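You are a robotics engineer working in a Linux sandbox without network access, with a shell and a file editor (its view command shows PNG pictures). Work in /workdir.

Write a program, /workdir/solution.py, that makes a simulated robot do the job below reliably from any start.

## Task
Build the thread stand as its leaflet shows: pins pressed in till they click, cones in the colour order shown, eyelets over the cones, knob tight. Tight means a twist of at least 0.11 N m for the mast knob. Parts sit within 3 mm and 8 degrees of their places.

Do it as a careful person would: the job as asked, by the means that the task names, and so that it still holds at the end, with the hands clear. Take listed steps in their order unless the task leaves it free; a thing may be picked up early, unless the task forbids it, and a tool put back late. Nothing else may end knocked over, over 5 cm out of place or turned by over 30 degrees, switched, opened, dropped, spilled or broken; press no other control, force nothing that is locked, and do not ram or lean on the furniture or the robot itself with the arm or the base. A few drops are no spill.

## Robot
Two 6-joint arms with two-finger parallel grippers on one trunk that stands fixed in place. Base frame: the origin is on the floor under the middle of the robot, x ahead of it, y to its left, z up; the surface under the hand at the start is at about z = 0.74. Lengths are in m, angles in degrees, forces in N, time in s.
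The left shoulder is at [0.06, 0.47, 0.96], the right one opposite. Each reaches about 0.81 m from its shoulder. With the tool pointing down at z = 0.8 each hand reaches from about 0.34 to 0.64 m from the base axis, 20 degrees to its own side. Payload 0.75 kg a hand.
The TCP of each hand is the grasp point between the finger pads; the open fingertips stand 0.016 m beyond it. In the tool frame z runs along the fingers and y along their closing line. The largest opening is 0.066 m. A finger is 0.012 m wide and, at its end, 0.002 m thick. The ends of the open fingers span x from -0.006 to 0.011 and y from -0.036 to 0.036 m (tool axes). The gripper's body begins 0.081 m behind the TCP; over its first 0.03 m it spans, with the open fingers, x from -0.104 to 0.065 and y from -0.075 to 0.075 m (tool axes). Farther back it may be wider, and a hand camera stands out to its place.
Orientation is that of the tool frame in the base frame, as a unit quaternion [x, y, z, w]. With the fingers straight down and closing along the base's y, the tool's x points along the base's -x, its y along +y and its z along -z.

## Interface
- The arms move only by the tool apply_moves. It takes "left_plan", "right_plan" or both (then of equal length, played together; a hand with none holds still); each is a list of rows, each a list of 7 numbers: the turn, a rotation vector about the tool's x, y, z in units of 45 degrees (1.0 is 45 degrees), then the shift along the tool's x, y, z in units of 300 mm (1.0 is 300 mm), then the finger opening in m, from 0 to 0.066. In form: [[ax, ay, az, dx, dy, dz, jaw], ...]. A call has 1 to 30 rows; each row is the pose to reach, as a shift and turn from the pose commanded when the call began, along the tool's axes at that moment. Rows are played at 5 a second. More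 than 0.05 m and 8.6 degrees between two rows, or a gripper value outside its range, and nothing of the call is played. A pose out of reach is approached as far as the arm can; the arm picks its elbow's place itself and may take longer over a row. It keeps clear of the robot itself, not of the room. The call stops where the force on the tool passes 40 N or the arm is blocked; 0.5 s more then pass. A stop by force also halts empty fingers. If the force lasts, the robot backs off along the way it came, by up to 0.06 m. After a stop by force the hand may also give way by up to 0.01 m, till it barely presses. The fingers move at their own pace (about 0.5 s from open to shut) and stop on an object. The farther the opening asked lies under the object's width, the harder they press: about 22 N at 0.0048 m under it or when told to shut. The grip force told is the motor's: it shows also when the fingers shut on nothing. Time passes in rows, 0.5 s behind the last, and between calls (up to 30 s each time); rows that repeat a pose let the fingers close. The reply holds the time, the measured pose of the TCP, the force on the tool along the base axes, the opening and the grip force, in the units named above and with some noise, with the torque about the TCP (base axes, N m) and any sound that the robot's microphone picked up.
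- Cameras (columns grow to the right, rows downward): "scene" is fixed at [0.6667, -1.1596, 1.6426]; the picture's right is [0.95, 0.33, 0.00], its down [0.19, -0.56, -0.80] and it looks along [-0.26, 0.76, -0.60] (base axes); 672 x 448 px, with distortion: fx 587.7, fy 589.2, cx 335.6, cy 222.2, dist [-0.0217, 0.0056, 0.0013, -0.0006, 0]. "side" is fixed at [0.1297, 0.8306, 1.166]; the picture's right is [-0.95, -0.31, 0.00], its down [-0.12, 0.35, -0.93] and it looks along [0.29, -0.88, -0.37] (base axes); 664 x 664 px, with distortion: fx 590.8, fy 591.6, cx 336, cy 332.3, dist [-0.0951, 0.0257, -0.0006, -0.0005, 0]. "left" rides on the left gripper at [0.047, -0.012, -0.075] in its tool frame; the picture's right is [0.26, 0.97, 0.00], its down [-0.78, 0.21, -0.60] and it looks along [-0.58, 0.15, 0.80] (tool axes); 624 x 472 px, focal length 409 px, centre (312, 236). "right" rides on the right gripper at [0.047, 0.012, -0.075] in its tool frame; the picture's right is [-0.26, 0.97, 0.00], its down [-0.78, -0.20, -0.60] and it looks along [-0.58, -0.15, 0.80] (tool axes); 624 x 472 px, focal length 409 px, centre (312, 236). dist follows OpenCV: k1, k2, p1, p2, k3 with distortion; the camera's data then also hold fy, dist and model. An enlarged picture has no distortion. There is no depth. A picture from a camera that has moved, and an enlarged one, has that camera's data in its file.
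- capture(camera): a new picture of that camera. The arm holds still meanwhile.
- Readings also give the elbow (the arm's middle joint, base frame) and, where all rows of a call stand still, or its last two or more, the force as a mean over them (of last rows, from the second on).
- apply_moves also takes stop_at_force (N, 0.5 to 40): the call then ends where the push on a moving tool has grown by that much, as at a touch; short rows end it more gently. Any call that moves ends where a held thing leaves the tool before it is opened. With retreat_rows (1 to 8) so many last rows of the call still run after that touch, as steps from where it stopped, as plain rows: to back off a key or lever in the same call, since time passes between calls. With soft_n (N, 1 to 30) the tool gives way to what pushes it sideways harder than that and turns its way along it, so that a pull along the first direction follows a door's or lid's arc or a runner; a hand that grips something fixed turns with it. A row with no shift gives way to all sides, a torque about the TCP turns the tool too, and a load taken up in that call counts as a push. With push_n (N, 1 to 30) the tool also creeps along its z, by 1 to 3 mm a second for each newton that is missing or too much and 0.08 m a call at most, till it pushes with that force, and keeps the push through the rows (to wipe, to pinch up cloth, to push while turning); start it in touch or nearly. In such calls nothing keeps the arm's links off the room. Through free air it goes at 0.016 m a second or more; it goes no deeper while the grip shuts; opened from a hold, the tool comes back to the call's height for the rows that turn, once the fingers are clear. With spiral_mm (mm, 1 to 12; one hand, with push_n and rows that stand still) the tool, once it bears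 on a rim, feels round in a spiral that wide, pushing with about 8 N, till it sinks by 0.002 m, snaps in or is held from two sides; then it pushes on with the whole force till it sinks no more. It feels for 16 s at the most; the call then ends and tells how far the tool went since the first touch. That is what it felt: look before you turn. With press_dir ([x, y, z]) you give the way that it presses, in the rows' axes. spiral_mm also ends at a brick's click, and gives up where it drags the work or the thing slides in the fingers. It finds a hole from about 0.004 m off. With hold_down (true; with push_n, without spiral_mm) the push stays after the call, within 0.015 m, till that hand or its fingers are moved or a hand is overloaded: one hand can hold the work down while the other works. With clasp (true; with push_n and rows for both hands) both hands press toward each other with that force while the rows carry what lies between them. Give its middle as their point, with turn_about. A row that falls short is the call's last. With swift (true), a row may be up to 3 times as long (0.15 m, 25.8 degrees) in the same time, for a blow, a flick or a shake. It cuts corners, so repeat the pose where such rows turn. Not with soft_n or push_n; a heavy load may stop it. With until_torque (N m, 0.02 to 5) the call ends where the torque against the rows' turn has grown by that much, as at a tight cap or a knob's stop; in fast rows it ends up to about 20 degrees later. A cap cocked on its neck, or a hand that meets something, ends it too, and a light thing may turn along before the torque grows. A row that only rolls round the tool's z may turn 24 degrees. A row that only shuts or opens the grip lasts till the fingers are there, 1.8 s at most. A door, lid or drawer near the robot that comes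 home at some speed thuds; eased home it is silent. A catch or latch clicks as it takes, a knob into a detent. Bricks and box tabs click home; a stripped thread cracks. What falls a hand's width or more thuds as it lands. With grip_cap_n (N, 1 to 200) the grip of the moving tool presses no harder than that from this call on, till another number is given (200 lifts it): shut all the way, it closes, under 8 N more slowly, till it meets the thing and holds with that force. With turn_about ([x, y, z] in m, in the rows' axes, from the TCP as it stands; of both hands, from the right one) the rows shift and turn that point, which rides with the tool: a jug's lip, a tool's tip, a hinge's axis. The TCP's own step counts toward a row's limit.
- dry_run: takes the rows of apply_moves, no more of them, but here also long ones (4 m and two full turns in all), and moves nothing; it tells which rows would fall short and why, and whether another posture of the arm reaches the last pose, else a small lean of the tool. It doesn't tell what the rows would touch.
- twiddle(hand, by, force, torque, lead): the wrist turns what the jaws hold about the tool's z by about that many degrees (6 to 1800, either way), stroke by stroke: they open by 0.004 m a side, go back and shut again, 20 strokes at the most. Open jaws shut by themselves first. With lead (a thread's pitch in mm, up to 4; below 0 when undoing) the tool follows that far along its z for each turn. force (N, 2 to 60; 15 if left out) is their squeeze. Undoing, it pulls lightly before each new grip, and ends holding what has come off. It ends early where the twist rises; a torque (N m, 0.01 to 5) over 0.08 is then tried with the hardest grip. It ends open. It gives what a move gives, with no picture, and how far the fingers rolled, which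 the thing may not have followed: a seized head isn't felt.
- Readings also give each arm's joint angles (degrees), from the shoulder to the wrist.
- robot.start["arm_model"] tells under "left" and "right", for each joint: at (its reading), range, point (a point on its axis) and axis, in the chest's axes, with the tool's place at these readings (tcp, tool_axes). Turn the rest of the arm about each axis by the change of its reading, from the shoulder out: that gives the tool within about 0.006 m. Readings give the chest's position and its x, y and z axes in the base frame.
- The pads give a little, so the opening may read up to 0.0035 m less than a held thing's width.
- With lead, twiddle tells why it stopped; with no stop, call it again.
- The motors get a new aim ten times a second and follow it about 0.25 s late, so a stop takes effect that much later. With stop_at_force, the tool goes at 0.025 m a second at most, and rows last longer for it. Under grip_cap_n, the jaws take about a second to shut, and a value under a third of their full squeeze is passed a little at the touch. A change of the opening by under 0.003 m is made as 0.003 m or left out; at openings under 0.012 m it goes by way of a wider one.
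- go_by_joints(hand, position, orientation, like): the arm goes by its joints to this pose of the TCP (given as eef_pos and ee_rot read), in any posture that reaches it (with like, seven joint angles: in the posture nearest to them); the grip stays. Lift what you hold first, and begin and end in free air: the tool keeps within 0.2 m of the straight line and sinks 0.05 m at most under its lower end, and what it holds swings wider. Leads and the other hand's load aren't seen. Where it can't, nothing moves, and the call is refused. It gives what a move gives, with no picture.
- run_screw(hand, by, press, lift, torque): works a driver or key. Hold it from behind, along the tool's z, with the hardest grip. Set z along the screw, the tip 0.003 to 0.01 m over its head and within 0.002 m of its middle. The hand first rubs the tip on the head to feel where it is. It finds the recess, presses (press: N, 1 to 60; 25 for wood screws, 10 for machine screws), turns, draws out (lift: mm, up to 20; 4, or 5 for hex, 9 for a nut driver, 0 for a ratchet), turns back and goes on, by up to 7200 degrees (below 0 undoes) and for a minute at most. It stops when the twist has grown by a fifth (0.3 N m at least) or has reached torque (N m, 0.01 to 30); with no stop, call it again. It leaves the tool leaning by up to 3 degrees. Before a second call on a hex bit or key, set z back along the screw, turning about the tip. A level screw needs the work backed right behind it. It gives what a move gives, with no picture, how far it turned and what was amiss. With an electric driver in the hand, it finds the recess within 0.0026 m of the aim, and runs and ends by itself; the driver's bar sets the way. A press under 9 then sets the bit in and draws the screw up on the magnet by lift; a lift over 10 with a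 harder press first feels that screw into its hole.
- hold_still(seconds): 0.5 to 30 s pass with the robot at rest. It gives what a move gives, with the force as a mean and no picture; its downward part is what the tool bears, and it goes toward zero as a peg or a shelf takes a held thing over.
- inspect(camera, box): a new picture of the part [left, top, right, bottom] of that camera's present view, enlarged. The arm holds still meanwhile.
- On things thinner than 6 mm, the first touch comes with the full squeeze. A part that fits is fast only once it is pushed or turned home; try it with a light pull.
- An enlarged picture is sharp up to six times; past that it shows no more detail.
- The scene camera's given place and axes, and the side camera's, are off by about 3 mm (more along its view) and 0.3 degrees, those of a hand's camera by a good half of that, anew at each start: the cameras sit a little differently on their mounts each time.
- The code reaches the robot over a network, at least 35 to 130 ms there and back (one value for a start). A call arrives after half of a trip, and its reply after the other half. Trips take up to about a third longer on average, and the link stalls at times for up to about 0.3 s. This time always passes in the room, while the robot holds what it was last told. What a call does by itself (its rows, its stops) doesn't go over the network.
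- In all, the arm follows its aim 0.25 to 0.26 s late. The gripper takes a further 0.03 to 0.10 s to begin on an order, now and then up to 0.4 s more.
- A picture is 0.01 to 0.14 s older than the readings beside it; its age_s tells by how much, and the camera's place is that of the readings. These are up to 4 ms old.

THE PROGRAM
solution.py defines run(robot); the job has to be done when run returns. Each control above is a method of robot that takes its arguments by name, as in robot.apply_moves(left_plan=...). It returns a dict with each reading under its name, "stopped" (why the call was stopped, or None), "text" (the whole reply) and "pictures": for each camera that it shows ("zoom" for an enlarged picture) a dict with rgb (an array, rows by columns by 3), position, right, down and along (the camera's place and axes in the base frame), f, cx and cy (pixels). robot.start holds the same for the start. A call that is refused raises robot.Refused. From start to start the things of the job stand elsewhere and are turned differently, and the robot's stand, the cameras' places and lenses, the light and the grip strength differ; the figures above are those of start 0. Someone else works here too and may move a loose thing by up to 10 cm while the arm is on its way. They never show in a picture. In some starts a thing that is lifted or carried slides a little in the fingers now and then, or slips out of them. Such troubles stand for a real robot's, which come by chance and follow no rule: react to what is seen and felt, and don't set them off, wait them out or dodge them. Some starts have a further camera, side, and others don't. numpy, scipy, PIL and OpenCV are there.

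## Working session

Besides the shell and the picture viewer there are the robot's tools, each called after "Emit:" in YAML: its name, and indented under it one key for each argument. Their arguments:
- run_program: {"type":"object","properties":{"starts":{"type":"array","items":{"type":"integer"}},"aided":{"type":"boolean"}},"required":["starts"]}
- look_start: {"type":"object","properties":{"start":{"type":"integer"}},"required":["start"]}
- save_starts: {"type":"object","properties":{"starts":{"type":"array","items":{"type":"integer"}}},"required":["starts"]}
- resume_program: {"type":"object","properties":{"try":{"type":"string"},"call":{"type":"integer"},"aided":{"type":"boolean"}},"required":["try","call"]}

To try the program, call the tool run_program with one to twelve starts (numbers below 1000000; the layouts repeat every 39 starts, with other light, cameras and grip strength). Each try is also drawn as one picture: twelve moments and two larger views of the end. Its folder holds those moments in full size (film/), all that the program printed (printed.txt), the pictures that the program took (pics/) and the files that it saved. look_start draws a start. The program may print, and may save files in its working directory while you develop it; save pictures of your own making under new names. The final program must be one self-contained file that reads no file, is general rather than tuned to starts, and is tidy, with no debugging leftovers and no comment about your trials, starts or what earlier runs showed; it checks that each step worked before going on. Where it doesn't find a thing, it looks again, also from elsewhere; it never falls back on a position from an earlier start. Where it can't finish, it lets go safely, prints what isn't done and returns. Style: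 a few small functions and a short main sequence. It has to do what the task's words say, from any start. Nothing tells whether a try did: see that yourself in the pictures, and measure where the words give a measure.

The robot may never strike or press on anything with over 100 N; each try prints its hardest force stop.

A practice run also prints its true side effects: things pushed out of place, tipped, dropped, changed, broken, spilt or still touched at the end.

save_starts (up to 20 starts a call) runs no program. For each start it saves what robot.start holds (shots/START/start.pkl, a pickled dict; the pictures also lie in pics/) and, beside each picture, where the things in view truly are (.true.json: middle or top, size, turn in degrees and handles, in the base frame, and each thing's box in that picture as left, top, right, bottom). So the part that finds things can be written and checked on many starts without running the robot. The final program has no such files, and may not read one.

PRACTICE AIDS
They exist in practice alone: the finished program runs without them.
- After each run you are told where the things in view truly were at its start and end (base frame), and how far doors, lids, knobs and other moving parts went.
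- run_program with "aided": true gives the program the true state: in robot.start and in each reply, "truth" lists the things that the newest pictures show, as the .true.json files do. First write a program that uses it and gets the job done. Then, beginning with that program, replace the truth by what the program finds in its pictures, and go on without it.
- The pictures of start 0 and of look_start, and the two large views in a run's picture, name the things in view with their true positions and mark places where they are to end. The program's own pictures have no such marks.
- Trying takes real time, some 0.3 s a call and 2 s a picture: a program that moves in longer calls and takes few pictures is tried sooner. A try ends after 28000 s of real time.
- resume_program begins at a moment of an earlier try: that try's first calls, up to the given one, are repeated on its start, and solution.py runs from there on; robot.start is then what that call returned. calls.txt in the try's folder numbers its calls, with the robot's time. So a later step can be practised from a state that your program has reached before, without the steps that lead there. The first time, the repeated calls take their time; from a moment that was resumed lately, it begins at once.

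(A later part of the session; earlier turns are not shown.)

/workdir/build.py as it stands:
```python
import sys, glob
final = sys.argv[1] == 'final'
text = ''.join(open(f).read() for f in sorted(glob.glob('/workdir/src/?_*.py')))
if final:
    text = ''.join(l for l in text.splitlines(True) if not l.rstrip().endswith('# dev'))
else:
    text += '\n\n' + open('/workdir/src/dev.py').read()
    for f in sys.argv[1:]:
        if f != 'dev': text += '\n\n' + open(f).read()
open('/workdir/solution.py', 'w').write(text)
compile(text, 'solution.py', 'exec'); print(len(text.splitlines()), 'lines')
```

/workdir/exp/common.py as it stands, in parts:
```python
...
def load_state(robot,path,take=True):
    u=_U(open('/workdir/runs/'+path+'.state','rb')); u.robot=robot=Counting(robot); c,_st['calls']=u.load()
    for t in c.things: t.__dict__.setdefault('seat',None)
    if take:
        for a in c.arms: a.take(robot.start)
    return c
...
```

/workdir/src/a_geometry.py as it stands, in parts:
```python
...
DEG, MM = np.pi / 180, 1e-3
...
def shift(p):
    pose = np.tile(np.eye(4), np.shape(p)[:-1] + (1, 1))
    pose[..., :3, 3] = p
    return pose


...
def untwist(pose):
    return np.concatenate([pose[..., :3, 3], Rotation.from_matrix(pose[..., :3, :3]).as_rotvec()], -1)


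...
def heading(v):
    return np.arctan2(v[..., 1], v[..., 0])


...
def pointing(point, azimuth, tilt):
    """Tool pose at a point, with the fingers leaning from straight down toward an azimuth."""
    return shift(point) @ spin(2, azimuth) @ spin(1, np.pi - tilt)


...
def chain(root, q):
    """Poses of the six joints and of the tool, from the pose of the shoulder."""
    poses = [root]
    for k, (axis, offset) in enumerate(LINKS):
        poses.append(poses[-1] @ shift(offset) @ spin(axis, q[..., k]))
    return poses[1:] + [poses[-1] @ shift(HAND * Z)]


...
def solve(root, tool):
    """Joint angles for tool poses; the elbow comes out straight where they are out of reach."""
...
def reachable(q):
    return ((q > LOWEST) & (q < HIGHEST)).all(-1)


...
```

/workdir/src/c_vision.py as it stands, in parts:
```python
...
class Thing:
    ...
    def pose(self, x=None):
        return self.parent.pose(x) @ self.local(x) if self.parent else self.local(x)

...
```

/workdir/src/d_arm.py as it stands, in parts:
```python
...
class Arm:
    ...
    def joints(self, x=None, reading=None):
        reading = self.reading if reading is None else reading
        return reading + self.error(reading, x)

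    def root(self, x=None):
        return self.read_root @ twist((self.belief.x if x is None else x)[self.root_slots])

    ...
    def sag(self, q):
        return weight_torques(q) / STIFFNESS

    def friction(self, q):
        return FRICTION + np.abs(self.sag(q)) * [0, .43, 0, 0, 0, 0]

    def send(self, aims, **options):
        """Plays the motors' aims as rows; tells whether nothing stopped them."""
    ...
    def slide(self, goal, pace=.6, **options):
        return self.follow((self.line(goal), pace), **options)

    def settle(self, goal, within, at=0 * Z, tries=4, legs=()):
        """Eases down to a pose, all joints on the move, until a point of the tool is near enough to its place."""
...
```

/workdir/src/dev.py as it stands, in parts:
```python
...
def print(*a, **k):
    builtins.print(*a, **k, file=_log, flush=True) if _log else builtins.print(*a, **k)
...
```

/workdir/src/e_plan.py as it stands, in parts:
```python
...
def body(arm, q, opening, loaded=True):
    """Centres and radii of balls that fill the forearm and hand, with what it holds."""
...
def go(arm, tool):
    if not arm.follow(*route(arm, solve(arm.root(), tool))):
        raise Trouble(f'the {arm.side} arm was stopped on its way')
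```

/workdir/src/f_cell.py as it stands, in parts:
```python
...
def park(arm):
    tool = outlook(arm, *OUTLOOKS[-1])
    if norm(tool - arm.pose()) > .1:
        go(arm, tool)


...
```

```bash
cd /workdir && cat tools/brief.sh tools/step.sh tools/log.sh tools/fits.sh tools/off.py tools/mont.py; grep -v "   fit" runs/038_start0/log.txt | sed -n 10,140p | cut -c1-220
```

```text
#!/bin/bash
# brief.sh RUNPREFIX : steps, plans and troubles
for d in /workdir/runs/$1*; do echo "== $(basename $d)"; grep -E "^(STEP|PLAN|Trying|Stopped|The thread|missing)|truth|STOPPED" $d/log.txt | sed -E 's/ +/ /g; s/ cpu [0-9]+ wall/ w/; s/^PLAN [a-z ]+ at / /; s/\.\]/]/g; s/\. / /g; s/ off 0//; s/goal \[[^]]*\]/goal/; s/cost //' | cut -c1-${2:-150} | awk '/^STEP/{printf "\n%s",$0; next} /^ \[/{printf "%s;",$0; next} {printf "\n   %s",$0}'; echo; done
#!/bin/bash
# step.sh RUN STEP [lines] [width] : log of one step, good fits of other things dropped
awk -v s="STEP $2 " 'index($0,"STEP ")==1{on=index($0,s)==1; if(on) name=$3=="felt"?"pad":$3=="cone"?"holder":$3=="guide"?"bar":$4=="cone"?$3:$3} on && !/not in view/ && (!/^   fit/ || index($0,name))' /workdir/runs/$1/log.txt | sed -E 's/ M \[[^]]*\]//; s/ +/ /g; s/ sd \[[^]]*\]//; s/\[ /[/g; s/ \]/]/g; s/felt pad/pad/; s/share //; s/ n [0-9]+//' | head -${3:-60} | cut -c1-${4:-140}
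#!/bin/bash
# brief log: drops good fits and the force columns
grep -v "not in view" /workdir/runs/$1/log.txt | awk '!/^   fit/ || /FAIL/' | sed -E 's/ M \[[^]]*\]//; s/ +/ /g; s/ sd \[[^]]*\]//' | cut -c1-${2:-170}
#!/bin/bash
# fits.sh RUN pattern count cols scale [extra files] -> view/a.png
cd /workdir; R=$1; P=$2; N=$3; C=$4; S=$5; shift 5
F=$(grep -E "fit [0-9]+ .*$P" runs/$R/log.txt | tail -$N | awk -v r=$R '{printf "runs/%s/fits/%03d.jpg ", r, $2}')
python tools/mont.py view/a.png $C $S $F "$@"
exec(open('/workdir/tools/lib.py').read())
from truth import things as true_things
def offline(run):
    n=int(run.split('start')[-1]); c=Cell(Fake(n)); side={a.side:a for a in c.arms}; c.views=[]
    for f in sorted(glob.glob(f'/workdir/runs/{run}/pics/*.png')):
        h=f.split('_')[-1][:-4]
        if h in side and '/000_' not in f: c.views.append(View(side[h],load_pic(f)))
    for v in c.views: v.other_hand=(np.zeros((1,3)),np.zeros(1))
    c.more=c.views[18:]; c.views=c.views[:18]
    for a in c.arms: calibrate(a,[v for v in c.views if v.arm is a])
    [v.mask_fingers() for v in c.more]
    c.truth=true_things(n); return c
RUNS=[f'016_start{n}' for n in (0,1,3,5,11,12,20,22,23,37)]
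zone=lambda p:(p[:,0]>.15)&(p[:,0]<.82)&(abs(p[:,1])<.66)
def paint_of(views,t):
    pts=probes(t.shape,np.eye(4),np.random.default_rng(0)); out=[]
    for v in views:
        uv=v.pixels(carry(inv(v.camera())@t.pose(),pts)); ok=v.sample(v.clear,uv)>0
        if ok[:24].sum()>12 and ok[24:45].sum()>12:
            f=v.tones(uv); out.append(np.median(f[:24][ok[:24]],0)-np.median(f[24:45][ok[24:45]],0))
    return np.array(out)
def restore(run):
    c=offline(run); o,c.belief.x,c.belief.cov=pickle.load(open(f'/tmp/{run}.c','rb'))
    for t,(p,k) in zip(c.things,o): t.origin,t.parent=p,(None if k is None else c.things[k])
    c.rest.shape=SURROUNDINGS; c.rest.suppose(c.base.pose(),0)
    return c
def overlay(v,things):
    im=v.rgb[...,::-1].copy()
    for t in things:
        for p in v.edges(t,inv(v.camera())@t.pose())[1]: cv2.circle(im,(int(p[0]*16),int(p[1]*16)),10,(0,255,255),-1,cv2.LINE_AA,4)
    return im
def errors(c):
    A,B,N=[],[],[]
    for t in c.truth:
        if t['name'] in('mast','spool pin'): continue
        p=min(((k.point((-28.9,0,0)) if k is c.bar else k.point())[:2] for k in c.things if t['name'].split()[-1]==k.name.split()[-1]),key=lambda p:norm(p-t['centre'][:2])); A.append(p); B.append(t['centre'][:2]); N.append(t['name'].split()[-1][:3])
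    A,B=np.array(A)@[1,1j],np.array(B)@[1,1j]; ok=abs(A-B)<.05; a,b=A-A[ok].mean(),B-B[ok].mean(); r=(b*a.conj())[ok].sum(); r/=abs(r)
    return ' '.join(f'{n}{e:.1f}' for n,e in zip(N,abs(a*r-b)/MM))+f' | turn {np.angle(r)/DEG:.2f}'
RUNS17=[f'017_start{n}' for n in (2,3,4,6,7,8,9,23)]
def store(c,run): pickle.dump(([(t.origin,t.parent and c.things.index(t.parent)) for t in c.things],c.belief.x,c.belief.cov),open(f'/tmp/{run}.c','wb'))
exec(open('/workdir/exp/common.py').read())
def state(path): return load_state(Fake(int(path.split('/')[0].split('start')[1])),path,take=False)
def pic_files(run):
    """call number -> picture file"""
    calls=[int(l.split()[0]) for l in open(f'/workdir/runs/{run}/calls.txt') if l.split()[-1] in('capture','inspect')]
    files=sorted((f for f in glob.glob(f'/workdir/runs/{run}/pics/*.png') if '/000_' not in f),key=lambda f:int(f.split('/')[-1].split('_')[0]))
    return dict(zip(calls[-len(files):],files))
import sys, cv2, numpy as np
def mont(files, cols, out, scale=1.0, labels=None):
    ims=[cv2.imread(f) if isinstance(f,str) else f for f in files]
    ims=[cv2.resize(i,None,fx=scale,fy=scale,interpolation=cv2.INTER_AREA if scale<1 else cv2.INTER_CUBIC) if scale!=1 else i for i in ims]
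    h=max(i.shape[0] for i in ims); w=max(i.shape[1] for i in ims)
    rows=(len(ims)+cols-1)//cols
    M=np.zeros((rows*h,cols*w,3),np.uint8)
    for k,i in enumerate(ims):
        r,c=divmod(k,cols)
        M[r*h:r*h+i.shape[0],c*w:c*w+i.shape[1]]=i
        lab = labels[k] if labels else (files[k][-28:] if isinstance(files[k],str) else str(k))
        cv2.putText(M,lab,(c*w+3,r*h+14),0,0.45,(0,255,255),1,cv2.LINE_AA)
    cv2.imwrite(out,M)
if __name__=='__main__':
    mont(sys.argv[4:],int(sys.argv[2]),sys.argv[1],float(sys.argv[3]))
STEP 5 felt pad cpu 1 wall 0
PLAN felt pad at [ 311. -317.  740.] right cost 0.3 tilt 12 off 0 goal [ 0.  0. 18.]
   LOOK 210 felt pad
   locate felt pad [0.85 0.9 ] own [ 1.7 -1.8 -0.3 -0.  -0.1  1.4]
344.6 r settle p [ 309.4 -316.4  771.2] err [-0.5 -0.4 -0.8] [-0.1 -0.3 -0.2] F [ 1.1 -0.8  2.2] M [-0.02, 0.05, 0.03] gap 0.0659 0.1  
346.1 r lower 0.7 p [ 311.9 -314.8  760.2] err [2.  1.2 0.7] [ 0.3 -0.1  0.5] F [-3.  -0.3  1.3] M [-0.04, 0.06, -0.02] gap 0.0659 0.0  
347.6 r gripped p [ 312.9 -314.7  760.4]  F [-3.21 -0.78  2.17] M [0.04, 0.03, 0.04] gap 0.0511 8.2  
   watch left merit 2.31 az 177 el 1 dist 0.18
   LOOK 226 felt pad
   locate felt pad [0.65 0.76 0.55 0.72] own [-0.7  0.3  0.6  1.3 -0.8  1.8]
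   locate felt pad [0.65 0.77 0.61 0.73] own [-0.7  0.4  0.6  1.4 -0.8  2. ]
   where felt pad [ -0.4   2.2 100.3] lean [-1.2 -0.3] yaw 54.3 sd [0.65 0.17 0.18] own [-0.7  0.3  0.6  1.3 -0.8  1.8]
372.3 r settle p [395.6 -15.  870.6] err [1.7 0.2 0.1] [-0.1 -0.2  0.1] F [-0.8 -1.1  1.7] M [-0.04, 0.03, -0.03] gap 0.0432 9.7  
374.2 r settle p [393.4 -15.3 872.3] err [-0.5 -0.1  1.8] [ 0.1 -0.1  0.2] F [0.1 0.8 1.4] M [-0.09, 0.01, -0.05] gap 0.0432 10.5  
375.4 r lower 5.3 p [394.8 -13.  865.8] err [0.9 2.2 5.3] [ 0.6 -0.3  0.2] F [0.4 1.1 6. ] M [-0.12, 0.0, 0.09] gap 0.0432 10.5  
376.5 r lower 5.3 p [394.8 -13.1 865.8] err [0.9 2.1 5.3] [ 0.6 -0.3  0.1] F [-0.1 -0.7  5.8] M [-0.09, 0.02, 0.03] gap 0.0432 10.7  
377.5 r lower 5.0 p [395.9 -12.4 865.5] err [1.9 2.8 5. ] [ 0.9 -0.5 -0. ] F [1.9 3.8 9.2] M [-0.09, 0.01, 0.07] gap 0.0432 9.9  
378.6 r lower 4.4 p [394.9 -13.  864.9] err [1.  2.2 4.4] [ 0.8 -0.2 -0.2] F [ 0.2 -1.3 10.6] M [0.03, -0.1, 0.01] gap 0.0432 10.2  
   LOOK 246 felt pad
   locate felt pad [0.78 0.69 0.83 0.71] own [ 0.7  0.3  0.   0.8 -0.2  4. ]
   where felt pad [ 0.3  1.  82.9] lean [ 1.  -0.8] yaw 53.7 sd [0.56 0.15 0.17] own [ 0.7  0.3  0.   0.8 -0.2  4. ]
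   LOOK 256 felt pad
   locate felt pad [0.72 0.83 0.66 0.84] own [ 0.2  0.2 -0.1  1.9 -1.   2.9]
   where felt pad [ 0.6 -0.1 95.5] lean [-1.4  0. ] yaw 56.8 sd [0.58 0.15 0.17] own [ 0.2  0.2 -0.1  1.9 -1.   2.9]
385.0 r settle p [394.4 -13.6 870.4] err [0.1 0.6 0.5] [ 0.1 -0.  -0. ] F [0.3 1.3 1.6] M [-0.11, 0.06, -0.04] gap 0.0432 10.4  
386.2 r lower 5.1 p [395.1 -11.8 865.1] err [0.8 2.3 5.1] [ 0.6 -0.3  0.1] F [1.9 1.2 7.9] M [-0.1, 0.03, 0.0] gap 0.0432 10.3  
387.8 r lower 5.1 p [395.7 -11.7 865.1] err [1.4 2.5 5.1] [ 0.6 -0.5 -0. ] F [0.  0.8 7.7] M [-0.05, 0.0, 0.04] gap 0.0428 10.5  
388.9 r lower 5.0 p [395.4 -12.1 865. ] err [1.1 2.  5. ] [ 0.5 -0.4 -0. ] F [-1.5 -0.6 11.2] M [0.11, -0.04, -0.05] gap 0.0428 11.0  
389.9 r lower 4.9 p [395.7 -11.9 864.9] err [1.4 2.3 4.9] [ 0.7 -0.5 -0. ] F [ 2.5  3.3 11.5] M [-0.05, 0.05, -0.03] gap 0.0428 10.4  
   LOOK 274 felt pad
   locate felt pad [0.83 0.65 0.79 0.75] own [0.8 0.1 0.  1.1 1.2 4.8]
   where felt pad [ 1.2  2.  83. ] lean [1.8 0.5] yaw 54.3 sd [0.53 0.15 0.16] own [0.8 0.1 0.  1.1 1.2 4.8]
   LOOK 284 felt pad
   locate felt pad [0.81 0.83 0.7  0.83] own [ 0.4  0.5 -0.3  1.5  1.   3.7]
   where felt pad [ 0.  -0.8 94.3] lean [-0.8  0.4] yaw 57.0 sd [0.55 0.14 0.15] own [ 0.4  0.5 -0.3  1.5  1.   3.7]
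396.4 r settle p [394.3 -14.4 870.6] err [0.  0.1 0.7] [ 0.  -0.  -0.1] F [0.8 0.9 1.5] M [-0.08, 0.02, -0.01] gap 0.0428 10.8  
397.7 r lower 4.6 p [395.  -12.7 864.5] err [0.7 1.9 4.6] [ 0.6 -0.3  0.2] F [1.  0.6 6.3] M [-0.09, 0.03, -0.06] gap 0.0428 10.0  
398.7 r lower 4.5 p [395.  -12.7 864.4] err [0.7 1.9 4.5] [ 0.6 -0.3  0.1] F [-0.4 -0.1  7.3] M [0.02, 0.01, 0.03] gap 0.0425 10.6  
400.3 r lower 3.2 p [394.4 -14.4 863. ] err [0.2 0.2 3.2] [ 0.2 -0.1 -0.2] F [-0.5 -2.5  7. ] M [0.07, -0.03, 0.07] gap 0.0414 10.4  
401.1 r lower 3.2 p [394.7 -13.6 863.1] err [0.4 1.  3.2] [ 0.4 -0.3 -0.1] F [-0.8 -0.4  9.3] M [-0.11, 0.03, -0.04] gap 0.0414 10.0  
   LOOK 302 felt pad
   locate felt pad [0.79 0.59 0.78 0.52] own [-4.4  0.2  0.4  2.9  5.3  2.6]
   locate felt pad [0.55 0.64 0.72 0.58] own [-4.1  0.3 -0.3  4.7  4.5  1.8]
   locate felt pad [0.76 0.   0.8  0.  ] own [-1.9 -0.1 -4.9  0.1  8.5  2.8]
   where felt pad [ 3.   4.9 81.7] lean [0.6 4.1] yaw 56.7 sd [0.36 0.15 0.15] own [-4.4  0.2  0.4  2.9  5.3  2.6]
   LOOK 312 felt pad
   locate felt pad [0.78 0.66 0.77 0.81] own [-2.6  0.  -1.1  5.5  4.6  0.3]
   where felt pad [-0.  -2.5 94. ] lean [-2.8  1.1] yaw 57.6 sd [0.33 0.14 0.15] own [-2.6  0.  -1.1  5.5  4.6  0.3]
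408.7 r settle p [393.  -18.8 867.8] err [-0.  -0.7 -0.6] [-0. -0.  0.] F [0.2 0.1 1.4] M [-0.09, 0.06, -0.01] gap 0.0414 11.8  
409.9 r lower 4.9 p [394.3 -16.3 863.2] err [1.2 1.7 4.9] [ 0.5 -0.3 -0. ] F [-0.6 -1.4  5.5] M [-0.07, 0.07, 0.02] gap 0.041 11.3  
411.0 r lower 4.9 p [394.7 -16.  863.2] err [1.7 2.  4.9] [ 0.7 -0.4 -0.2] F [-0.7 -2.2  7.7] M [0.11, -0.09, 0.03] gap 0.041 11.5  
412.1 r lower 4.9 p [394.5 -16.5 863.2] err [1.5 1.5 4.9] [ 0.5 -0.3 -0.3] F [-1.7 -2.   9.6] M [0.15, -0.06, 0.06] gap 0.041 10.4  
413.1 r lower 4.9 p [394.2 -16.4 863.2] err [1.2 1.6 4.9] [ 0.4 -0.5  0.3] F [-1.2 -2.1  9.4] M [0.05, -0.12, -0.04] gap 0.041 10.8  
   LOOK 330 felt pad
   locate felt pad [0.83 0.66 0.79 0.75] own [-3.4  0.4 -0.9  4.9  4.5  0.6]
   where felt pad [ 1.6  2.6 82.8] lean [ 0.2 -0.8] yaw 56.1 sd [0.26 0.14 0.14] own [-3.4  0.4 -0.9  4.9  4.5  0.6]
   LOOK 340 felt pad
   locate felt pad [0.83 0.74 0.71 0.73] own [-3.1  0.4 -1.9  5.9  4.  -0.4]
   where felt pad [ 1.3  0.1 95.3] lean [-1.3  0. ] yaw 57.0 sd [0.24 0.14 0.14] own [-3.1  0.4 -1.9  5.9  4.  -0.4]
419.4 r settle p [393.6 -18.5 866.5] err [ 0.4 -0.1 -1. ] [-0.   0.   0.1] F [0.3 0.1 2. ] M [-0.07, 0.01, -0.04] gap 0.0414 11.4  
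420.7 r lower 5.3 p [394.6 -16.6 862.7] err [1.4 1.7 5.3] [ 0.4 -0.3  0.1] F [0.5 0.7 5.9] M [-0.11, 0.05, 0.04] gap 0.0414 11.1  
421.7 r lower 5.3 p [395.4 -15.4 862.7] err [2.2 3.  5.3] [ 0.6 -0.7 -0.4] F [3.5 1.6 8. ] M [-0.04, 0.06, 0.07] gap 0.041 11.2  
422.8 r lower 5.3 p [395.6 -15.5 862.7] err [2.4 2.9 5.3] [ 0.8 -0.6 -0.4] F [ 0.9  0.8 10.5] M [0.12, -0.05, -0.09] gap 0.0414 10.7  
423.8 r lower 5.3 p [394.9 -16.  862.8] err [1.7 2.4 5.3] [ 0.8 -0.4 -0.1] F [-1.4 -0.7 12.1] M [0.08, -0.17, -0.07] gap 0.041 10.7  
   LOOK 358 felt pad
   locate felt pad [0.77 0.72 0.81 0.74] own [-2.7  0.8 -1.3  4.6  4.5 -0.5]
   where felt pad [ 1.7  2.7 83.1] lean [ 0.9 -1.1] yaw 56.4 sd [0.22 0.14 0.15] own [-2.7  0.8 -1.3  4.6  4.5 -0.5]
   LOOK 368 felt pad
   locate felt pad [0.82 0.76 0.66 0.73] own [-3.  -0.1 -1.7  5.8  3.9 -1.4]
   where felt pad [ 2.5 -0.1 96.9] lean [-1.8  0.1] yaw 56.6 sd [0.21 0.14 0.14] own [-3.  -0.1 -1.7  5.8  3.9 -1.4]
430.2 r settle p [392.9 -18.8 868.2] err [ 0.1 -0.7  0.5] [-0.1 -0.2 -0.3] F [-0.9 -0.5  1.3] M [-0.02, -0.02, -0.03] gap 0.0414 11.6  
431.5 r lower 5.5 p [393.8 -16.4 863.2] err [1.1 1.7 5.5] [ 0.4 -0.5  0.3] F [-0.9  0.1  6.5] M [-0.11, 0.05, 0.01] gap 0.0414 11.1  
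432.5 r lower 5.4 p [394.1 -16.2 863.1] err [1.3 1.9 5.4] [ 0.7 -0.2 -0.1] F [ 0.9 -1.3  7.4] M [-0.05, 0.05, 0.08] gap 0.0414 11.1  
433.7 r lower 5.1 p [394.2 -16.2 862.8] err [1.4 1.9 5.1] [ 0.7 -0.3 -0.3] F [-1.6 -2.2  8.6] M [0.12, -0.02, -0.02] gap 0.0414 10.8  
434.7 r lower 5.3 p [393.6 -16.5 863. ] err [0.8 1.6 5.3] [ 0.5 -0.3  0.3] F [1.5 1.5 9.9] M [-0.02, 0.01, -0.01] gap 0.0414 10.9  
   LOOK 386 felt pad
   locate felt pad [0.75 0.67 0.75 0.78] own [-3.2  0.1 -1.2  4.8  4.3 -0.7]
   where felt pad [ 1.1  2.2 83.1] lean [ 0.9 -0.9] yaw 55.9 sd [0.2  0.14 0.14] own [-3.2  0.1 -1.2  4.8  4.3 -0.7]
   LOOK 396 felt pad
   locate felt pad [0.91 0.72 0.72 0.83] own [-2.7  0.1 -1.7  6.   3.6 -2. ]
   where felt pad [ 1.3  0.1 94.9] lean [-1.4 -0.1] yaw 57.0 sd [0.2  0.14 0.14] own [-2.7  0.1 -1.7  6.   3.6 -2. ]
441.2 r settle p [393.2 -18.4 866.5] err [ 0.1 -0.5 -1.3] [-0.1  0.1 -0.1] F [-1.5 -2.1  1.3] M [0.05, -0.06, -0.05] gap 0.0414 11.3  
442.4 r lower 5.5 p [394.3 -16.3 863.2] err [1.2 1.6 5.5] [ 0.3 -0.2  0.1] F [0.4 0.9 5.6] M [-0.06, 0.08, -0.02] gap 0.0414 10.5  
443.5 r lower 5.5 p [394.8 -15.8 863.2] err [1.6 2.1 5.5] [ 0.4 -0.4  0.1] F [0.7 0.2 7.3] M [-0.05, 0.1, 0.06] gap 0.041 10.4  
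444.5 r lower 5.2 p [395.3 -15.3 862.9] err [2.1 2.6 5.2] [ 0.5 -0.6  0.1] F [2.  1.6 9.2] M [-0.09, 0.03, 0.0] gap 0.0414 11.3  
445.6 r lower 5.2 p [395.5 -15.4 863. ] err [2.3 2.5 5.2] [ 0.7 -0.7  0. ] F [ 0.2  0.3 10.2] M [0.09, -0.14, 0.0] gap 0.0414 11.1  
   LOOK 414 felt pad
   locate felt pad [0.85 0.72 0.8  0.81] own [-2.6  0.1 -1.7  4.5  4.4 -1. ]
   where felt pad [ 2.3  2.6 83.1] lean [ 1.2 -0.9] yaw 55.5 sd [0.19 0.14 0.14] own [-2.6  0.1 -1.7  4.5  4.4 -1. ]
   LOOK 424 felt pad
   locate felt pad [0.85 0.74 0.67 0.75] own [-2.7  0.3 -1.7  5.5  3.9 -1.5]
   where felt pad [ 1.3 -0.5 94.8] lean [-1.3  0.4] yaw 56.2 sd [0.2  0.14 0.14] own [-2.7  0.3 -1.7  5.5  3.9 -1.5]
452.2 r settle p [393.4 -18.1 867.3] err [ 0.2 -0.1 -0.5] [-0.1 -0.1 -0. ] F [-0.6 -1.   0.9] M [-0.01, -0.02, -0.03] gap 0.0414 10.9  
453.4 r lower 5.2 p [394.  -16.1 863. ] err [0.8 1.9 5.2] [ 0.3 -0.4  0.5] F [0.1 0.1 5.4] M [-0.09, 0.04, 0.0] gap 0.0414 11.0  
454.5 r lower 5.3 p [394.6 -15.2 863. ] err [1.4 2.8 5.3] [ 0.8 -0.4  0.2] F [-0.3 -0.2  7.5] M [0.07, -0.06, 0.03] gap 0.0414 10.6  
455.5 r lower 5.1 p [394.8 -15.7 862.8] err [1.6 2.3 5.1] [ 0.6 -0.3 -0.4] F [-0.5 -1.1  9.6] M [0.13, -0.06, 0.01] gap 0.041 10.6  
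456.6 r lower 5.2 p [394.5 -15.7 862.9] err [1.3 2.3 5.2] [ 0.5 -0.4  0.4] F [-0.9 -1.8 10.3] M [0.09, -0.06, -0.06] gap 0.041 11.2  
   LOOK 442 felt pad
   locate felt pad [0.83 0.67 0.79 0.7 ] own [-3.1  0.3 -1.4  4.5  4.3 -0.4]
   where felt pad [ 1.8  2.8 82.9] lean [ 0.8 -0.9] yaw 55.8 sd [0.19 0.14 0.14] own [-3.1  0.3 -1.4  4.5  4.3 -0.4]
   LOOK 452 felt pad
   locate felt pad [0.76 0.73 0.72 0.65] own [-3.7  0.  -2.4  6.1  3.4 -2.3]
   where felt pad [ 1.1  0.3 96.3] lean [-2.1  0.4] yaw 57.6 sd [0.19 0.14 0.14] own [-3.7  0.  -2.4  6.1  3.4 -2.3]
462.9 r settle p [392.9 -17.8 867.2] err [0.3 0.7 0.3] [ 0.1 -0.1 -0. ] F [ 0.5 -0.2  1.9] M [-0.09, 0.01, -0.05] gap 0.0414 11.5  
464.2 r lower 5.5 p [393.6 -16.2 862.5] err [1.  2.3 5.5] [ 0.4 -0.3  0.3] F [1.  0.5 5.5] M [-0.08, 0.01, -0.06] gap 0.0414 11.4  
465.2 r lower 5.5 p [393.9 -16.  862.5] err [1.3 2.5 5.5] [ 0.5 -0.3  0.1] F [1.4 0.5 6.7] M [-0.01, -0.01, 0.06] gap 0.0414 11.3  
466.3 r lower 5.5 p [394.9 -15.6 862.4] err [2.3 2.9 5.5] [ 0.8 -0.6 -0. ] F [ 2.3  3.2 11.1] M [-0.09, 0.02, 0.06] gap 0.0414 11.0  
467.4 r lower 5.4 p [394.5 -16.1 862.3] err [1.9 2.4 5.4] [ 0.7 -0.5 -0.1] F [-0.2  1.2 11.4] M [0.21, -0.08, 0.01] gap 0.0414 11.3  
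   LOOK 470 felt pad
   locate felt pad [0.81 0.64 0.81 0.78] own [-2.2 -0.1 -1.8  5.4  4.4 -0. ]
   where felt pad [ 1.5  1.5 82.9] lean [ 1.1 -0.5] yaw 54.1 sd [0.18 0.14 0.14] own [-2.2 -0.1 -1.8  5.4  4.4 -0. ]
   LOOK 480 felt pad
   locate felt pad [0.78 0.78 0.64 0.74] own [-3.1 -0.1 -1.9  6.3  3.4 -1.4]
   where felt pad [ 0.9 -0.4 93.8] lean [-1.3 -0.1] yaw 57.1 sd [0.18 0.13 0.14] own [-3.1 -0.1 -1.9  6.3  3.4 -1.4]
473.9 r settle p [392.9 -18.  867.2] err [ 0.   0.  -0.3] [-0.3 -0.1  0.1] F [ 0.  -1.3  1. ] M [0.01, -0.09, -0.04] gap 0.0414 11.1  
475.1 r lower 5.1 p [393.8 -16.6 862.7] err [1.  1.5 5.1] [ 0.6 -0.4  0.3] F [0.5 0.4 4.7] M [-0.06, 0.07, -0.03] gap 0.0414 11.2  
476.2 r lower 5.0 p [393.8 -16.5 862.6] err [1.  1.6 5. ] [ 0.6 -0.4  0.3] F [-0.1 -0.2  6.9] M [-0.01, 0.02, 0.03] gap 0.0414 11.1  
477.3 r lower 5.0 p [393.4 -16.3 862.6] err [0.6 1.7 5. ] [ 0.6 -0.3  0.2] F [-0.5 -1.7  9.7] M [0.08, -0.11, 0.03] gap 0.041 10.7  
478.4 r lower 5.1 p [393.1 -17.  862.6] err [0.3 1.  5.1] [ 0.4 -0.1  0.1] F [-0.4 -2.1  9.4] M [0.06, -0.02, -0.01] gap 0.041 10.9  
   LOOK 498 felt pad
   locate felt pad [0.79 0.75 0.75 0.75] own [-3.3  0.1 -1.3  4.6  4.1 -0.2]
   where felt pad [ 0.3  1.5 82.9] lean [ 1.9 -0.9] yaw 55.6 sd [0.18 0.14 0.14] own [-3.3  0.1 -1.3  4.6  4.1 -0.2]
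   LOOK 508 felt pad
   locate felt pad [0.76 0.71 0.73 0.76] own [-2.9  0.2 -1.8  5.9  3.6 -1.7]
   where felt pad [ 0.6 -1.2 94.8] lean [-1.4  0.3] yaw 56.9 sd [0.19 0.13 0.13] own [-2.9  0.2 -1.8  5.9  3.6 -1.7]
484.9 r settle p [392.9 -17.9 868.3] err [-0.2  0.2  0.7] [-0.2 -0.   0.5] F [-0.1  0.5  1.2] M [-0.04, -0.02, -0.01] gap 0.0414 11.7  
486.3 r lower 4.9 p [394.2 -16.  862.6] err [1.1 2.1 4.9] [ 0.7 -0.1 -0.3] F [0.5 0.3 6. ] M [-0.01, 0.07, 0.07] gap 0.0414 11.3  
487.3 r lower 4.8 p [394.7 -16.1 862.5] err [1.6 2.  4.8] [ 0.6 -0.4 -0.2] F [1.6 0.8 7.7] M [0.1, 0.04, -0.07] gap 0.041 11.2  
488.4 r lower 5.1 p [394.9 -16.1 862.7] err [1.8 2.  5.1] [ 0.7 -0.6  0. ] F [ 0.6  0.2 10.9] M [0.07, -0.1, -0.06] gap 0.041 10.5  
489.4 r lower 4.8 p [394.8 -16.6 862.4] err [1.7 1.5 4.8] [ 0.6 -0.4 -0.5] F [ 1.3  2.  11. ] M [-0.01, 0.12, 0.09] gap 0.041 10.9  
   LOOK 526 felt pad
```

```bash
cd /workdir && cat > exp/r.py <<'EOF'
def run(robot):
    c=load_state(robot,'037_start0/s4'); robot=c.robot
    for arm,s in zip(c.arms,(1,-1)):
      for y,z,tilt,az in [(0,.759,12,-114),(0,.759,12,-70),(0,.759,33,-90),(.08,.759,12,-90),(.16,.759,12,-90),(.16,.759,12,-20),(.24,.759,12,-90),(.32,.759,12,-90),(-.1,.759,24,-80),(0,.85,12,-90),(0,.95,12,-90),(0,.759,12,-30),(0,.759,24,-150)][:13 if s>0 else 4]:
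        lo,hi=.1,.3; txt=''
        for _ in range(6):
            x=(lo+hi)/2
            goal=pointing(np.array([x,s*y,z]),s*az*DEG,tilt*DEG); st=untwist(inv(arm.read_pose)@np.array([shift(.12*X)@goal,goal]))
            r=robot.dry_run(**{arm.side+'_plan':np.c_[st[:,3:]/(45*DEG),st[:,:3]/.3,[.06,.06]].tolist()})
            if 'every row' in r['text']: hi=x
            else: lo=x; txt=r['text']
        q=solve(arm.root(),pointing(np.array([hi,s*y,z]),s*az*DEG,tilt*DEG)); P,R=body(arm,q,.06,False); k=np.argmin(P[:,0]-R+9*(abs(P[:,1])>.3))
        print(arm.side,y,z,tilt,az,'x',round(hi,3),'nearest ball',k,P[k],R[k],'front',round(P[k,0]-R[k],3),'ok' if reachable(q) else 'UNREACH',txt[28:100])
    for arm,s in zip(c.arms,(1,-1)):
        for P,az,tilt in [((.39,.05,.93),-55,12),((.45,-.05,.93),-50,24),((.31,.3,.9),-30,12),((.54,.12,.93),-40,33)]:
            tool=pointing(np.array(P)*[1,s,1],s*az*DEG,tilt*DEG)
            try: go(arm,shift(.015*Z)@tool)
            except Trouble as t: print(t); continue
            for rep in range(2):
                arm.settle(tool,(MM,3*MM)); q0=arm.joints()
                goal=shift(-.01*Z)@tool; qg=solve(arm.root(),goal)
                if rep==0: arm.slide(goal,.1,free=False)
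                else:
                    d=qg-solve(arm.root(),tool); arm.send(arm.aim+np.outer([1/3,2/3,1],d))
                print('  mode',rep,'want',((qg-q0)/DEG).round(2),'err',((arm.joints()-qg)/DEG).round(2),'mm',((arm.pose()-goal)[:3,3]/MM).round(1))
            out=[]
            for way in (1,1,-1,-1,1):
                arm.send(arm.aim+np.outer([1/3,2/3,1],np.full(6,way*1.3*DEG))); out.append((arm.reading-arm.sag(arm.reading)-arm.aim)/DEG)
            print('  friction',((out[3]-(out[1]+out[4])/2)/2).round(2),'model',(arm.friction(arm.reading)/DEG).round(2),'repeat',(out[4]-out[1]).round(2))
        park(arm)
EOF
python build.py exp/common.py exp/r.py
```

```text
1609 lines
```

Emit:
resume_program:
  try: "runs/037_start0"
  call: 208
  aided: true

```text
start 0: the program ran to its end; ended at 487 s after 189 calls; force stops 0; side effects: none; picture: runs/039_start0/film.png
truly, at the start (base frame, m): felt pad middle [0.307, -0.322, 0.744], turned 17.0 degrees; cone holder middle [0.382, -0.517, 0.759], turned -79.0 degrees; overlock cone middle [0.473, 0.192, 0.795], turned 179.0 degrees; felt pad middle [0.616, -0.39, 0.744], turned -58.0 degrees; cone holder middle [0.39, -0.372, 0.759], turned 148.0 degrees; overlock cone middle [0.349, 0.36, 0.795], turned -179.0 degrees; felt pad middle [0.29, -0.522, 0.744], turned 129.0 degrees; cone holder middle [0.199, -0.508, 0.759], turned -165.0 degrees; overlock cone middle [0.459, 0.321, 0.795], turned 19.0 degrees; felt pad middle [0.214, -0.357, 0.744], turned 101.0 degrees; cone holder middle [0.299, -0.236, 0.759], turned 6.0 degrees; overlock cone middle [0.553, 0.283, 0.795], turned -136.0 degrees; mast middle [0.485, -0.49, 0.856], turned -90.0 degrees; guide bar middle [0.227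, 0.245, 0.746], turned -91.0 degrees; wound bobbin middle [0.265, -0.055, 0.745], turned -123.0 degrees; spool pin middle [0.485, -0.29, 0.795], turned -90.0 degrees
truly, at the end (base frame, m): felt pad middle [0.307, -0.322, 0.744], turned 17.0 degrees; cone holder middle [0.382, -0.517, 0.759], turned -79.0 degrees; overlock cone middle [0.473, 0.192, 0.795], turned 179.0 degrees; felt pad middle [0.616, -0.39, 0.744], turned -58.0 degrees; cone holder middle [0.39, -0.372, 0.759], turned 148.0 degrees; overlock cone middle [0.349, 0.36, 0.795], turned -179.0 degrees; felt pad middle [0.29, -0.522, 0.744], turned 129.0 degrees; cone holder middle [0.199, -0.508, 0.759], turned -165.0 degrees; overlock cone middle [0.459, 0.321, 0.795], turned 19.0 degrees; felt pad middle [0.214, -0.357, 0.744], turned 101.0 degrees; cone holder middle [0.299, -0.236, 0.759], turned 6.0 degrees; overlock cone middle [0.553, 0.283, 0.795], turned -136.0 degrees; mast middle [0.484, -0.49, 0.856], turned -89.0 degrees; guide bar middle [0.227, 0.245, 0.746], turned -91.0 degrees; wound bobbin middle [0.265, -0.055, 0.745], turned -123.0 degrees; spool pin middle [0.392, 0.064, 0.795], turned 36.0 degrees
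```

```bash
cd /workdir && cat runs/039_start0/log.txt | sed -E 's/ +/ /g; s/ M \[[^]]*\].*//' | cut -c1-200
```

```text
left 0 0.759 12 -114 x 0.234 nearest ball 114 [0.16 0.251 1.145] 0.04 front 0.12 ok row 2 (row 2: the arm would meet the robot's body; short by 0.004 m and 
left 0 0.759 12 -70 x 0.253 nearest ball 114 [0.153 0.251 1.149] 0.04 front 0.113 ok row 2 (row 2: the arm would meet the robot's body; short by 0.005 m and 
left 0 0.759 33 -90 x 0.247 nearest ball 114 [0.165 0.272 1.165] 0.04 front 0.125 ok row 2 (row 2: the arm would meet the robot's body; short by 0.006 m and 
left 0.08 0.759 12 -90 x 0.247 nearest ball 114 [0.159 0.292 1.185] 0.04 front 0.119 ok row 2 (row 2: the arm would meet the robot's body; short by 0.005 m and 
left 0.16 0.759 12 -90 x 0.247 nearest ball 116 [0.189 0.288 1.125] 0.04 front 0.149 ok row 2 (row 2: the arm would meet the robot's body; short by 0.005 m and 
left 0.16 0.759 12 -20 x 0.253 nearest ball 115 [0.155 0.293 1.166] 0.04 front 0.115 ok row 2 (row 2: the arm would meet the robot's body; short by 0.005 m and 
left 0.24 0.759 12 -90 x 0.247 nearest ball 74 [0.182 0.24 0.821] 0.013000000000000001 front 0.169 ok row 2 (row 2: the arm would meet the robot's body; short by 0.005 m and 
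left 0.32 0.759 12 -90 x 0.247 nearest ball 24 [0.236 0.246 0.892] 0.016 front 0.22 ok row 2 (row 2: the arm would meet the robot's body; short by 0.006 m and 
left -0.1 0.759 24 -80 x 0.253 nearest ball 114 [0.154 0.218 1.102] 0.04 front 0.114 ok row 2 (row 2: the arm would meet the robot's body; short by 0.006 m and 
left 0 0.85 12 -90 x 0.138 nearest ball 114 [0.095 0.292 1.204] 0.04 front 0.055 ok row 2 (row 2: the arm would meet the robot's body; short by 0.021 m and 
left 0 0.95 12 -90 x 0.103 nearest ball 74 [ 0.038 -0. 1.012] 0.013000000000000001 front 0.025 ok 
left 0 0.759 12 -30 x 0.25 nearest ball 114 [0.141 0.242 1.144] 0.04 front 0.101 ok row 2 (row 2: the arm would meet the robot's body; short by 0.004 m and 
left 0 0.759 24 -150 x 0.206 nearest ball 114 [0.175 0.248 1.133] 0.04 front 0.135 ok row 2 (row 2: the arm would meet the robot's body; short by 0.005 m and 
right 0 0.759 12 -114 x 0.237 nearest ball 114 [ 0.16 -0.249 1.146] 0.04 front 0.12 ok row 2 (row 2: the arm would meet the robot's body; short by 0.005 m and
right 0 0.759 12 -70 x 0.25 nearest ball 114 [ 0.151 -0.249 1.151] 0.04 front 0.111 ok row 2 (row 2: the arm would meet the robot's body; short by 0.006 m and
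right 0 0.759 33 -90 x 0.247 nearest ball 114 [ 0.164 -0.27 1.166] 0.04 front 0.124 ok row 2 (row 2: the arm would meet the robot's body; short by 0.005 m and
right 0.08 0.759 12 -90 x 0.247 nearest ball 114 [ 0.157 -0.29 1.186] 0.04 front 0.117 ok row 2 (row 2: the arm would meet the robot's body; short by 0.005 m and
352.1 l settle p [390.3 48.8 932.8] err [ 0.3 -1.2 2.8] [-0.5 -0.1 -0.4] F [ 0.7 -0.8 2.8]
354.0 l settle p [390.3 48.9 929.7] err [ 0.3 -1.1 -0.3] [-0. 0.1 -0.1] F [-0.7 -1. 2.1]
355.8 l settle p [390.2 50.2 928.9] err [ 0.2 0.2 -1.1] [0.2 0. 0.1] F [-0.1 0.3 1. ]
 mode 0 want [ 0.02 0.35 1.18 -0.14 -1.67 0.14] err [-0.01 0.13 -0.39 0.24 0.38 -0.14] mm [0.8 0.1 0.7]
358.9 l settle p [390.1 49.9 931. ] err [ 0.1 -0.1 1. ] [-0.1 -0. -0. ] F [-0.4 -1.7 3. ]
 mode 1 want [-0.01 0.56 1.2 0.05 -1.67 -0.06] err [-0. -0.01 -0.13 0.04 0.07 0.06] mm [ 0.3 -0.2 0.8]
 friction [0.3 0.75 0.5 0.25 0.02 0.31] model [0.26 0.75 0.48 0.14 0.13 0.35] repeat [ 0.02 0.36 -0.3 -0.2 0.22 0.02]
370.3 l settle p [450.5 -50.8 929.1] err [ 0.5 -0.8 -0.9] [-0.2 -0.3 0.3] F [ 6.1 -9.9 0. ]
 mode 0 want [ 0.09 -0. 1.64 -0.25 -1.29 0.33] err [-0.05 0.01 -0.31 0.16 0.42 -0.03] mm [-0.2 0.3 1.4]
373.2 l settle p [450.3 -49.9 932.3] err [0.3 0.1 2.3] [ 0.2 -0.2 0.2] F [ 6.9 -11.2 0.4]
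 mode 1 want [ 0.09 -0.31 2.97 -0.35 -2.75 0.23] err [-0.07 0.32 -0.99 0.36 0.84 -0.23] mm [0.5 0. 1.8]
 friction [ 0.23 0.7 0.41 0.24 -0.16 0.19] model [0.26 0.85 0.48 0.14 0.13 0.35] repeat [ 0.06 0.08 0.19 -0.2 -0.48 0.52]
386.3 l settle p [311.6 302.2 899.6] err [ 1.6 2.2 -0.4] [ 0.2 -0.3 0.2] F [ 0.6 -0.5 2.1]
387.9 l settle p [309.9 299.3 900.6] err [-0.1 -0.7 0.6] [-0.3 0.3 0.1] F [ 0.1 -1.4 2.5]
 mode 0 want [-0.13 1.24 1.17 0.68 -2.51 -0.48] err [-0.01 0.09 -0.21 0.1 0.37 -0.12] mm [0.1 0.1 0.3]
391.0 l settle p [310.2 299.1 899.9] err [ 0.2 -0.9 -0.1] [-0.1 0.2 -0.1] F [-0.4 -1.3 2.1]
 mode 1 want [-0.01 1.08 1.18 0.39 -2.38 -0.38] err [ 0.07 0.06 -0.1 -0.31 0.09 0.38] mm [ 0. -0.4 0.1]
 friction [0.35 0.48 0.4 0.17 0.13 0.24] model [0.26 0.45 0.48 0.14 0.13 0.35] repeat [ 0.04 0.14 -0.11 0.12 0.01 -0.08]
403.2 l settle p [538.6 119. 929.2] err [-1.4 -1. -0.8] [ 0.3 -0.2 -0.5] F [-3.5 2.3 0.4]
405.0 l settle p [540.8 120.3 932.1] err [0.8 0.3 2.1] [-0.3 0.1 0.3] F [-1.3 -0.2 1.9]
 mode 0 want [-0.1 0.73 1.12 0.07 -1.72 0.33] err [ 0.11 -0.12 -0.02 -0.07 -0.09 0.17] mm [1. 0.6 1.6]
408.3 l settle p [540. 119.2 931.2] err [-0. -0.8 1.2] [-0.1 -0.3 0.1] F [ 0.3 -1. 2.7]
 mode 1 want [ 0.14 0.76 0.84 -0.44 -1.31 0.53] err [-0.13 -0.03 -0.16 0.42 -0.11 -0.43] mm [ 0.6 -1. 1.6]
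 friction [ 0.26 0.79 0.3 0.3 0.14 -0.01] model [0.26 0.76 0.48 0.14 0.13 0.35] repeat [ 0.03 0.52 0.14 0.2 -0.06 -0.08]
424.7 r settle p [391.1 -50.5 929. ] err [ 1.1 -0.5 -1. ] [-0. 0.2 -0.2] F [0.7 0. 1.3]
426.6 r settle p [390.1 -49.3 930.5] err [0.1 0.7 0.5] [ 0.2 -0.4 0.2] F [1.6 0.2 1.6]
 mode 0 want [-0.08 0.66 0.89 0.13 -1.14 0.1 ] err [ 0.08 -0.18 0.19 -0.13 -0.09 0.1 ] mm [-0.6 -0.2 0.6]
429.6 r settle p [389.5 -50.1 930.3] err [-0.5 -0.1 0.3] [-0.2 0.1 -0. ] F [-0.3 -0.9 1.6]
 mode 1 want [-0.05 0.43 1.32 0.03 -1.98 -0.1 ] err [ 0.03 0.15 -0.46 0.06 0.56 0.2 ] mm [-0.3 0.4 0.9]
 friction [0.27 0.77 0.47 0.14 0.15 0.34] model [0.26 0.74 0.48 0.14 0.13 0.35] repeat [ 0.07 0.22 -0.09 -0.22 -0.22 -0.08]
440.9 r settle p [450.1 50.4 931.6] err [0.1 0.4 1.6] [-0.1 0. 0. ] F [ 9. 10.9 1.2]
 mode 0 want [-0.02 -0.27 2.75 -0.04 -2.55 0.09] err [ 0.03 -0.37 1.11 -0.26 -0.65 0.21] mm [-0.5 -1.3 -2.2]
444.2 r settle p [449.7 49.5 928.3] err [-0.3 -0.5 -1.7] [0. 0.1 0.1] F [ 8.6 10.1 0.5]
 mode 1 want [ 0.04 0.18 1.26 -0.15 -1.47 0.19] err [ 0. -0.29 0.32 0.16 -0.23 -0.09] mm [-0.5 0.2 1.5]
 friction [0.21 0.83 0.09 0.24 0.28 0.09] model [0.26 0.85 0.48 0.14 0.13 0.35] repeat [-0.12 0.45 -0.35 0.39 0.05 -0.48]
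457.2 r settle p [ 309.5 -300.3 899.8] err [-0.5 -0.3 -0.2] [ 0.2 -0.1 0. ] F [0.7 0. 2.2]
 mode 0 want [ 0.06 1.49 0.68 -0.23 -1.93 0.27] err [ 0.3 0.1 -0.06 -0.59 0.25 0.73] mm [-0.5 -0.1 -0.4]
460.1 r settle p [ 310.5 -300. 899.4] err [ 0.5 -0. -0.6] [-0.1 0. -0.2] F [ 0.4 -0.2 2.6]
 mode 1 want [-0.03 1.07 1.08 0.12 -2.27 -0.23] err [ 0.1 0.18 0.01 -0.09 -0.16 0.23] mm [ 0.1 0.4 -0.9]
 friction [ 0.17 0.41 0.38 0.12 0.16 -0.04] model [0.26 0.44 0.48 0.14 0.13 0.35] repeat [-0.52 -0.13 0.3 0.19 -0.36 -0.79]
472.6 r settle p [ 540.6 -120.2 930. ] err [ 0.6 -0.2 0. ] [ 0.1 -0. -0.1] F [-0.4 0.8 1.9]
 mode 0 want [ 0.06 0.61 0.95 0.11 -1.49 -0.25] err [ 0.04 -0.04 0.09 -0.31 -0.08 0.15] mm [ 0. -0.3 -0.1]
475.7 r settle p [ 539.8 -119.9 929.8] err [-0.2 0.1 -0.2] [-0. -0. 0.3] F [0.7 0.1 1.9]
 mode 1 want [ 0.03 0.66 0.84 -0.08 -1.49 0.25] err [-0.02 -0.06 0.14 0.28 -0.1 -0.35] mm [-0.5 0.2 -0.1]
 friction [ 0.18 0.75 0.43 0.48 0.09 -0.09] model [0.26 0.75 0.48 0.14 0.13 0.35] repeat [ 0.17 0.23 0.06 -0.29 0.05 0.43]
```

```bash
cd /workdir && cat > exp/r.py <<'EOF'
def run(robot):
    c=load_state(robot,'037_start0/s4'); robot=c.robot
    for arm,s in zip(c.arms,(1,-1)):
      print(arm.side,'aim-read',((chain(arm.read_root,arm.aim)[-1]-arm.read_pose)[:3,3]/MM).round(1))
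      for x,ys in [(.213,(0,.1,.2,.3,.36,.42,.5)),(.17,(0,.3,.36,.42)),(.235,(0,.3,.36))] if s>0 else [(.213,(0,.2,.3,.36,.42))]:
       for y in ys:
        lo,hi=.72,.88; txt=''; az=heading(np.array([x-.06,y-.47]))/DEG; tilt=12 if y<.25 else -10
        for _ in range(5):
            z=(lo+hi)/2
            goal=pointing(np.array([x,s*y,z]),s*az*DEG,tilt*DEG); st=untwist(inv(arm.read_pose)@np.array([shift(.1*Z)@goal,goal]))
            r=robot.dry_run(**{arm.side+'_plan':np.c_[st[:,3:]/(45*DEG),st[:,:3]/.3,[.06,.06]].tolist()})
            if 'every row' in r['text']: hi=z
            else: lo=z; txt=r['text']
        print(arm.side,x,y,round(az),'z',round(hi,3),txt[28:100])
EOF
python build.py exp/common.py exp/r.py; grep -n "relay" runs/037_start7/log.txt | head; grep -n -A22 "STEP 1 " runs/037_start7/log.txt | grep -v "  fit" | cut -c1-170
```

```text
1593 lines
670:PLAN felt pad at [ 651. -223.  740.] right cost 3.8 tilt 24 off 0 relay [-180.  -40.    0.]
3:STEP 1 bobbin cpu 52 wall 232
4-PLAN bobbin at [514. -97. 740.] right cost 0.3 tilt 12 off 0 goal [-180. -120.    0.]
12-84.6 r settle p [516.  -95.5 772.5] err [0.7 0.6 0.4] [ 0.3 -0.  -0.2] F [2.7 0.2 1.4] M [-0.09, 0.03, 0.13] gap 0.0369 0.0  
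13-86.0 r lower 0.1 p [513.9 -97.2 759.6] err [-1.4 -1.1  0.1] [-0.3 -0.1  0.2] F [-0.2 -0.5  2.8] M [0.03, 0.1, 0.06] gap 0.0369 0.1  
14-87.5 r gripped p [513.5 -96.9 759. ]  F [-0.3  -0.78  2.4 ] M [0.03, 0.1, -0.03] gap 0.0203 11.4  
22-   where bobbin [13.6  3.6 20.9] lean [0.  0.2] yaw -35.2 sd [0.31 0.31 0.34] own [-1.9 -0.4 -0.8 -0.4 -0.8  0.1]
23-95.0 r settle p [227.7 -82.4 779.4] err [13.3  3.5 17.4] [-0.2  0.   4.8] F [ 3.   5.1 -1.9] M [-0.03, 0.05, 0.05] gap 0.0203 11.1  
24-95.8 r settle p [227.6 -82.4 779.4] err [13.2  3.5 17.4] [-0.2  0.   4.8] F [ 3.5  4.8 -2.8] M [-0.03, 0.02, 0.03] gap 0.0203 11.1  
25-96.7 r settle p [225.7 -83.5 781.3] err [11.3  2.4 19.2] [-0.3  0.4  3.7] F [ 2.2  4.2 -2.2] M [-0.09, 0.0, 0.08] gap 0.0203 11.4  
```

Emit:
resume_program:
  try: "runs/037_start0"
  call: 208
  aided: true

```text
start 0: the program ran to its end; ended at 346 s after 95 calls; force stops 0; side effects: none; picture: runs/040_start0/film.png
truly, at the start (base frame, m): felt pad middle [0.307, -0.322, 0.744], turned 17.0 degrees; cone holder middle [0.382, -0.517, 0.759], turned -79.0 degrees; overlock cone middle [0.473, 0.192, 0.795], turned 179.0 degrees; felt pad middle [0.616, -0.39, 0.744], turned -58.0 degrees; cone holder middle [0.39, -0.372, 0.759], turned 148.0 degrees; overlock cone middle [0.349, 0.36, 0.795], turned -179.0 degrees; felt pad middle [0.29, -0.522, 0.744], turned 129.0 degrees; cone holder middle [0.199, -0.508, 0.759], turned -165.0 degrees; overlock cone middle [0.459, 0.321, 0.795], turned 19.0 degrees; felt pad middle [0.214, -0.357, 0.744], turned 101.0 degrees; cone holder middle [0.299, -0.236, 0.759], turned 6.0 degrees; overlock cone middle [0.553, 0.283, 0.795], turned -136.0 degrees; mast middle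 [0.485, -0.49, 0.856], turned -90.0 degrees; guide bar middle [0.227, 0.245, 0.746], turned -91.0 degrees; wound bobbin middle [0.265, -0.055, 0.745], turned -123.0 degrees; spool pin middle [0.485, -0.29, 0.795], turned -90.0 degrees
truly, at the end (base frame, m): felt pad middle [0.307, -0.322, 0.744], turned 17.0 degrees; cone holder middle [0.382, -0.517, 0.759], turned -79.0 degrees; overlock cone middle [0.473, 0.192, 0.795], turned 179.0 degrees; felt pad middle [0.616, -0.39, 0.744], turned -58.0 degrees; cone holder middle [0.39, -0.372, 0.759], turned 148.0 degrees; overlock cone middle [0.349, 0.36, 0.795], turned -179.0 degrees; felt pad middle [0.29, -0.522, 0.744], turned 129.0 degrees; cone holder middle [0.199, -0.508, 0.759], turned -165.0 degrees; overlock cone middle [0.459, 0.321, 0.795], turned 19.0 degrees; felt pad middle [0.214, -0.357, 0.744], turned 101.0 degrees; cone holder middle [0.299, -0.236, 0.759], turned 6.0 degrees; overlock cone middle [0.553, 0.283, 0.795], turned -136.0 degrees; mast middle [0.484, -0.49, 0.856], turned -89.0 degrees; guide bar middle [0.227, 0.245, 0.746], turned -91.0 degrees; wound bobbin middle [0.265, -0.055, 0.745], turned -123.0 degrees; spool pin middle [0.392, 0.064, 0.795], turned 36.0 degrees
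```

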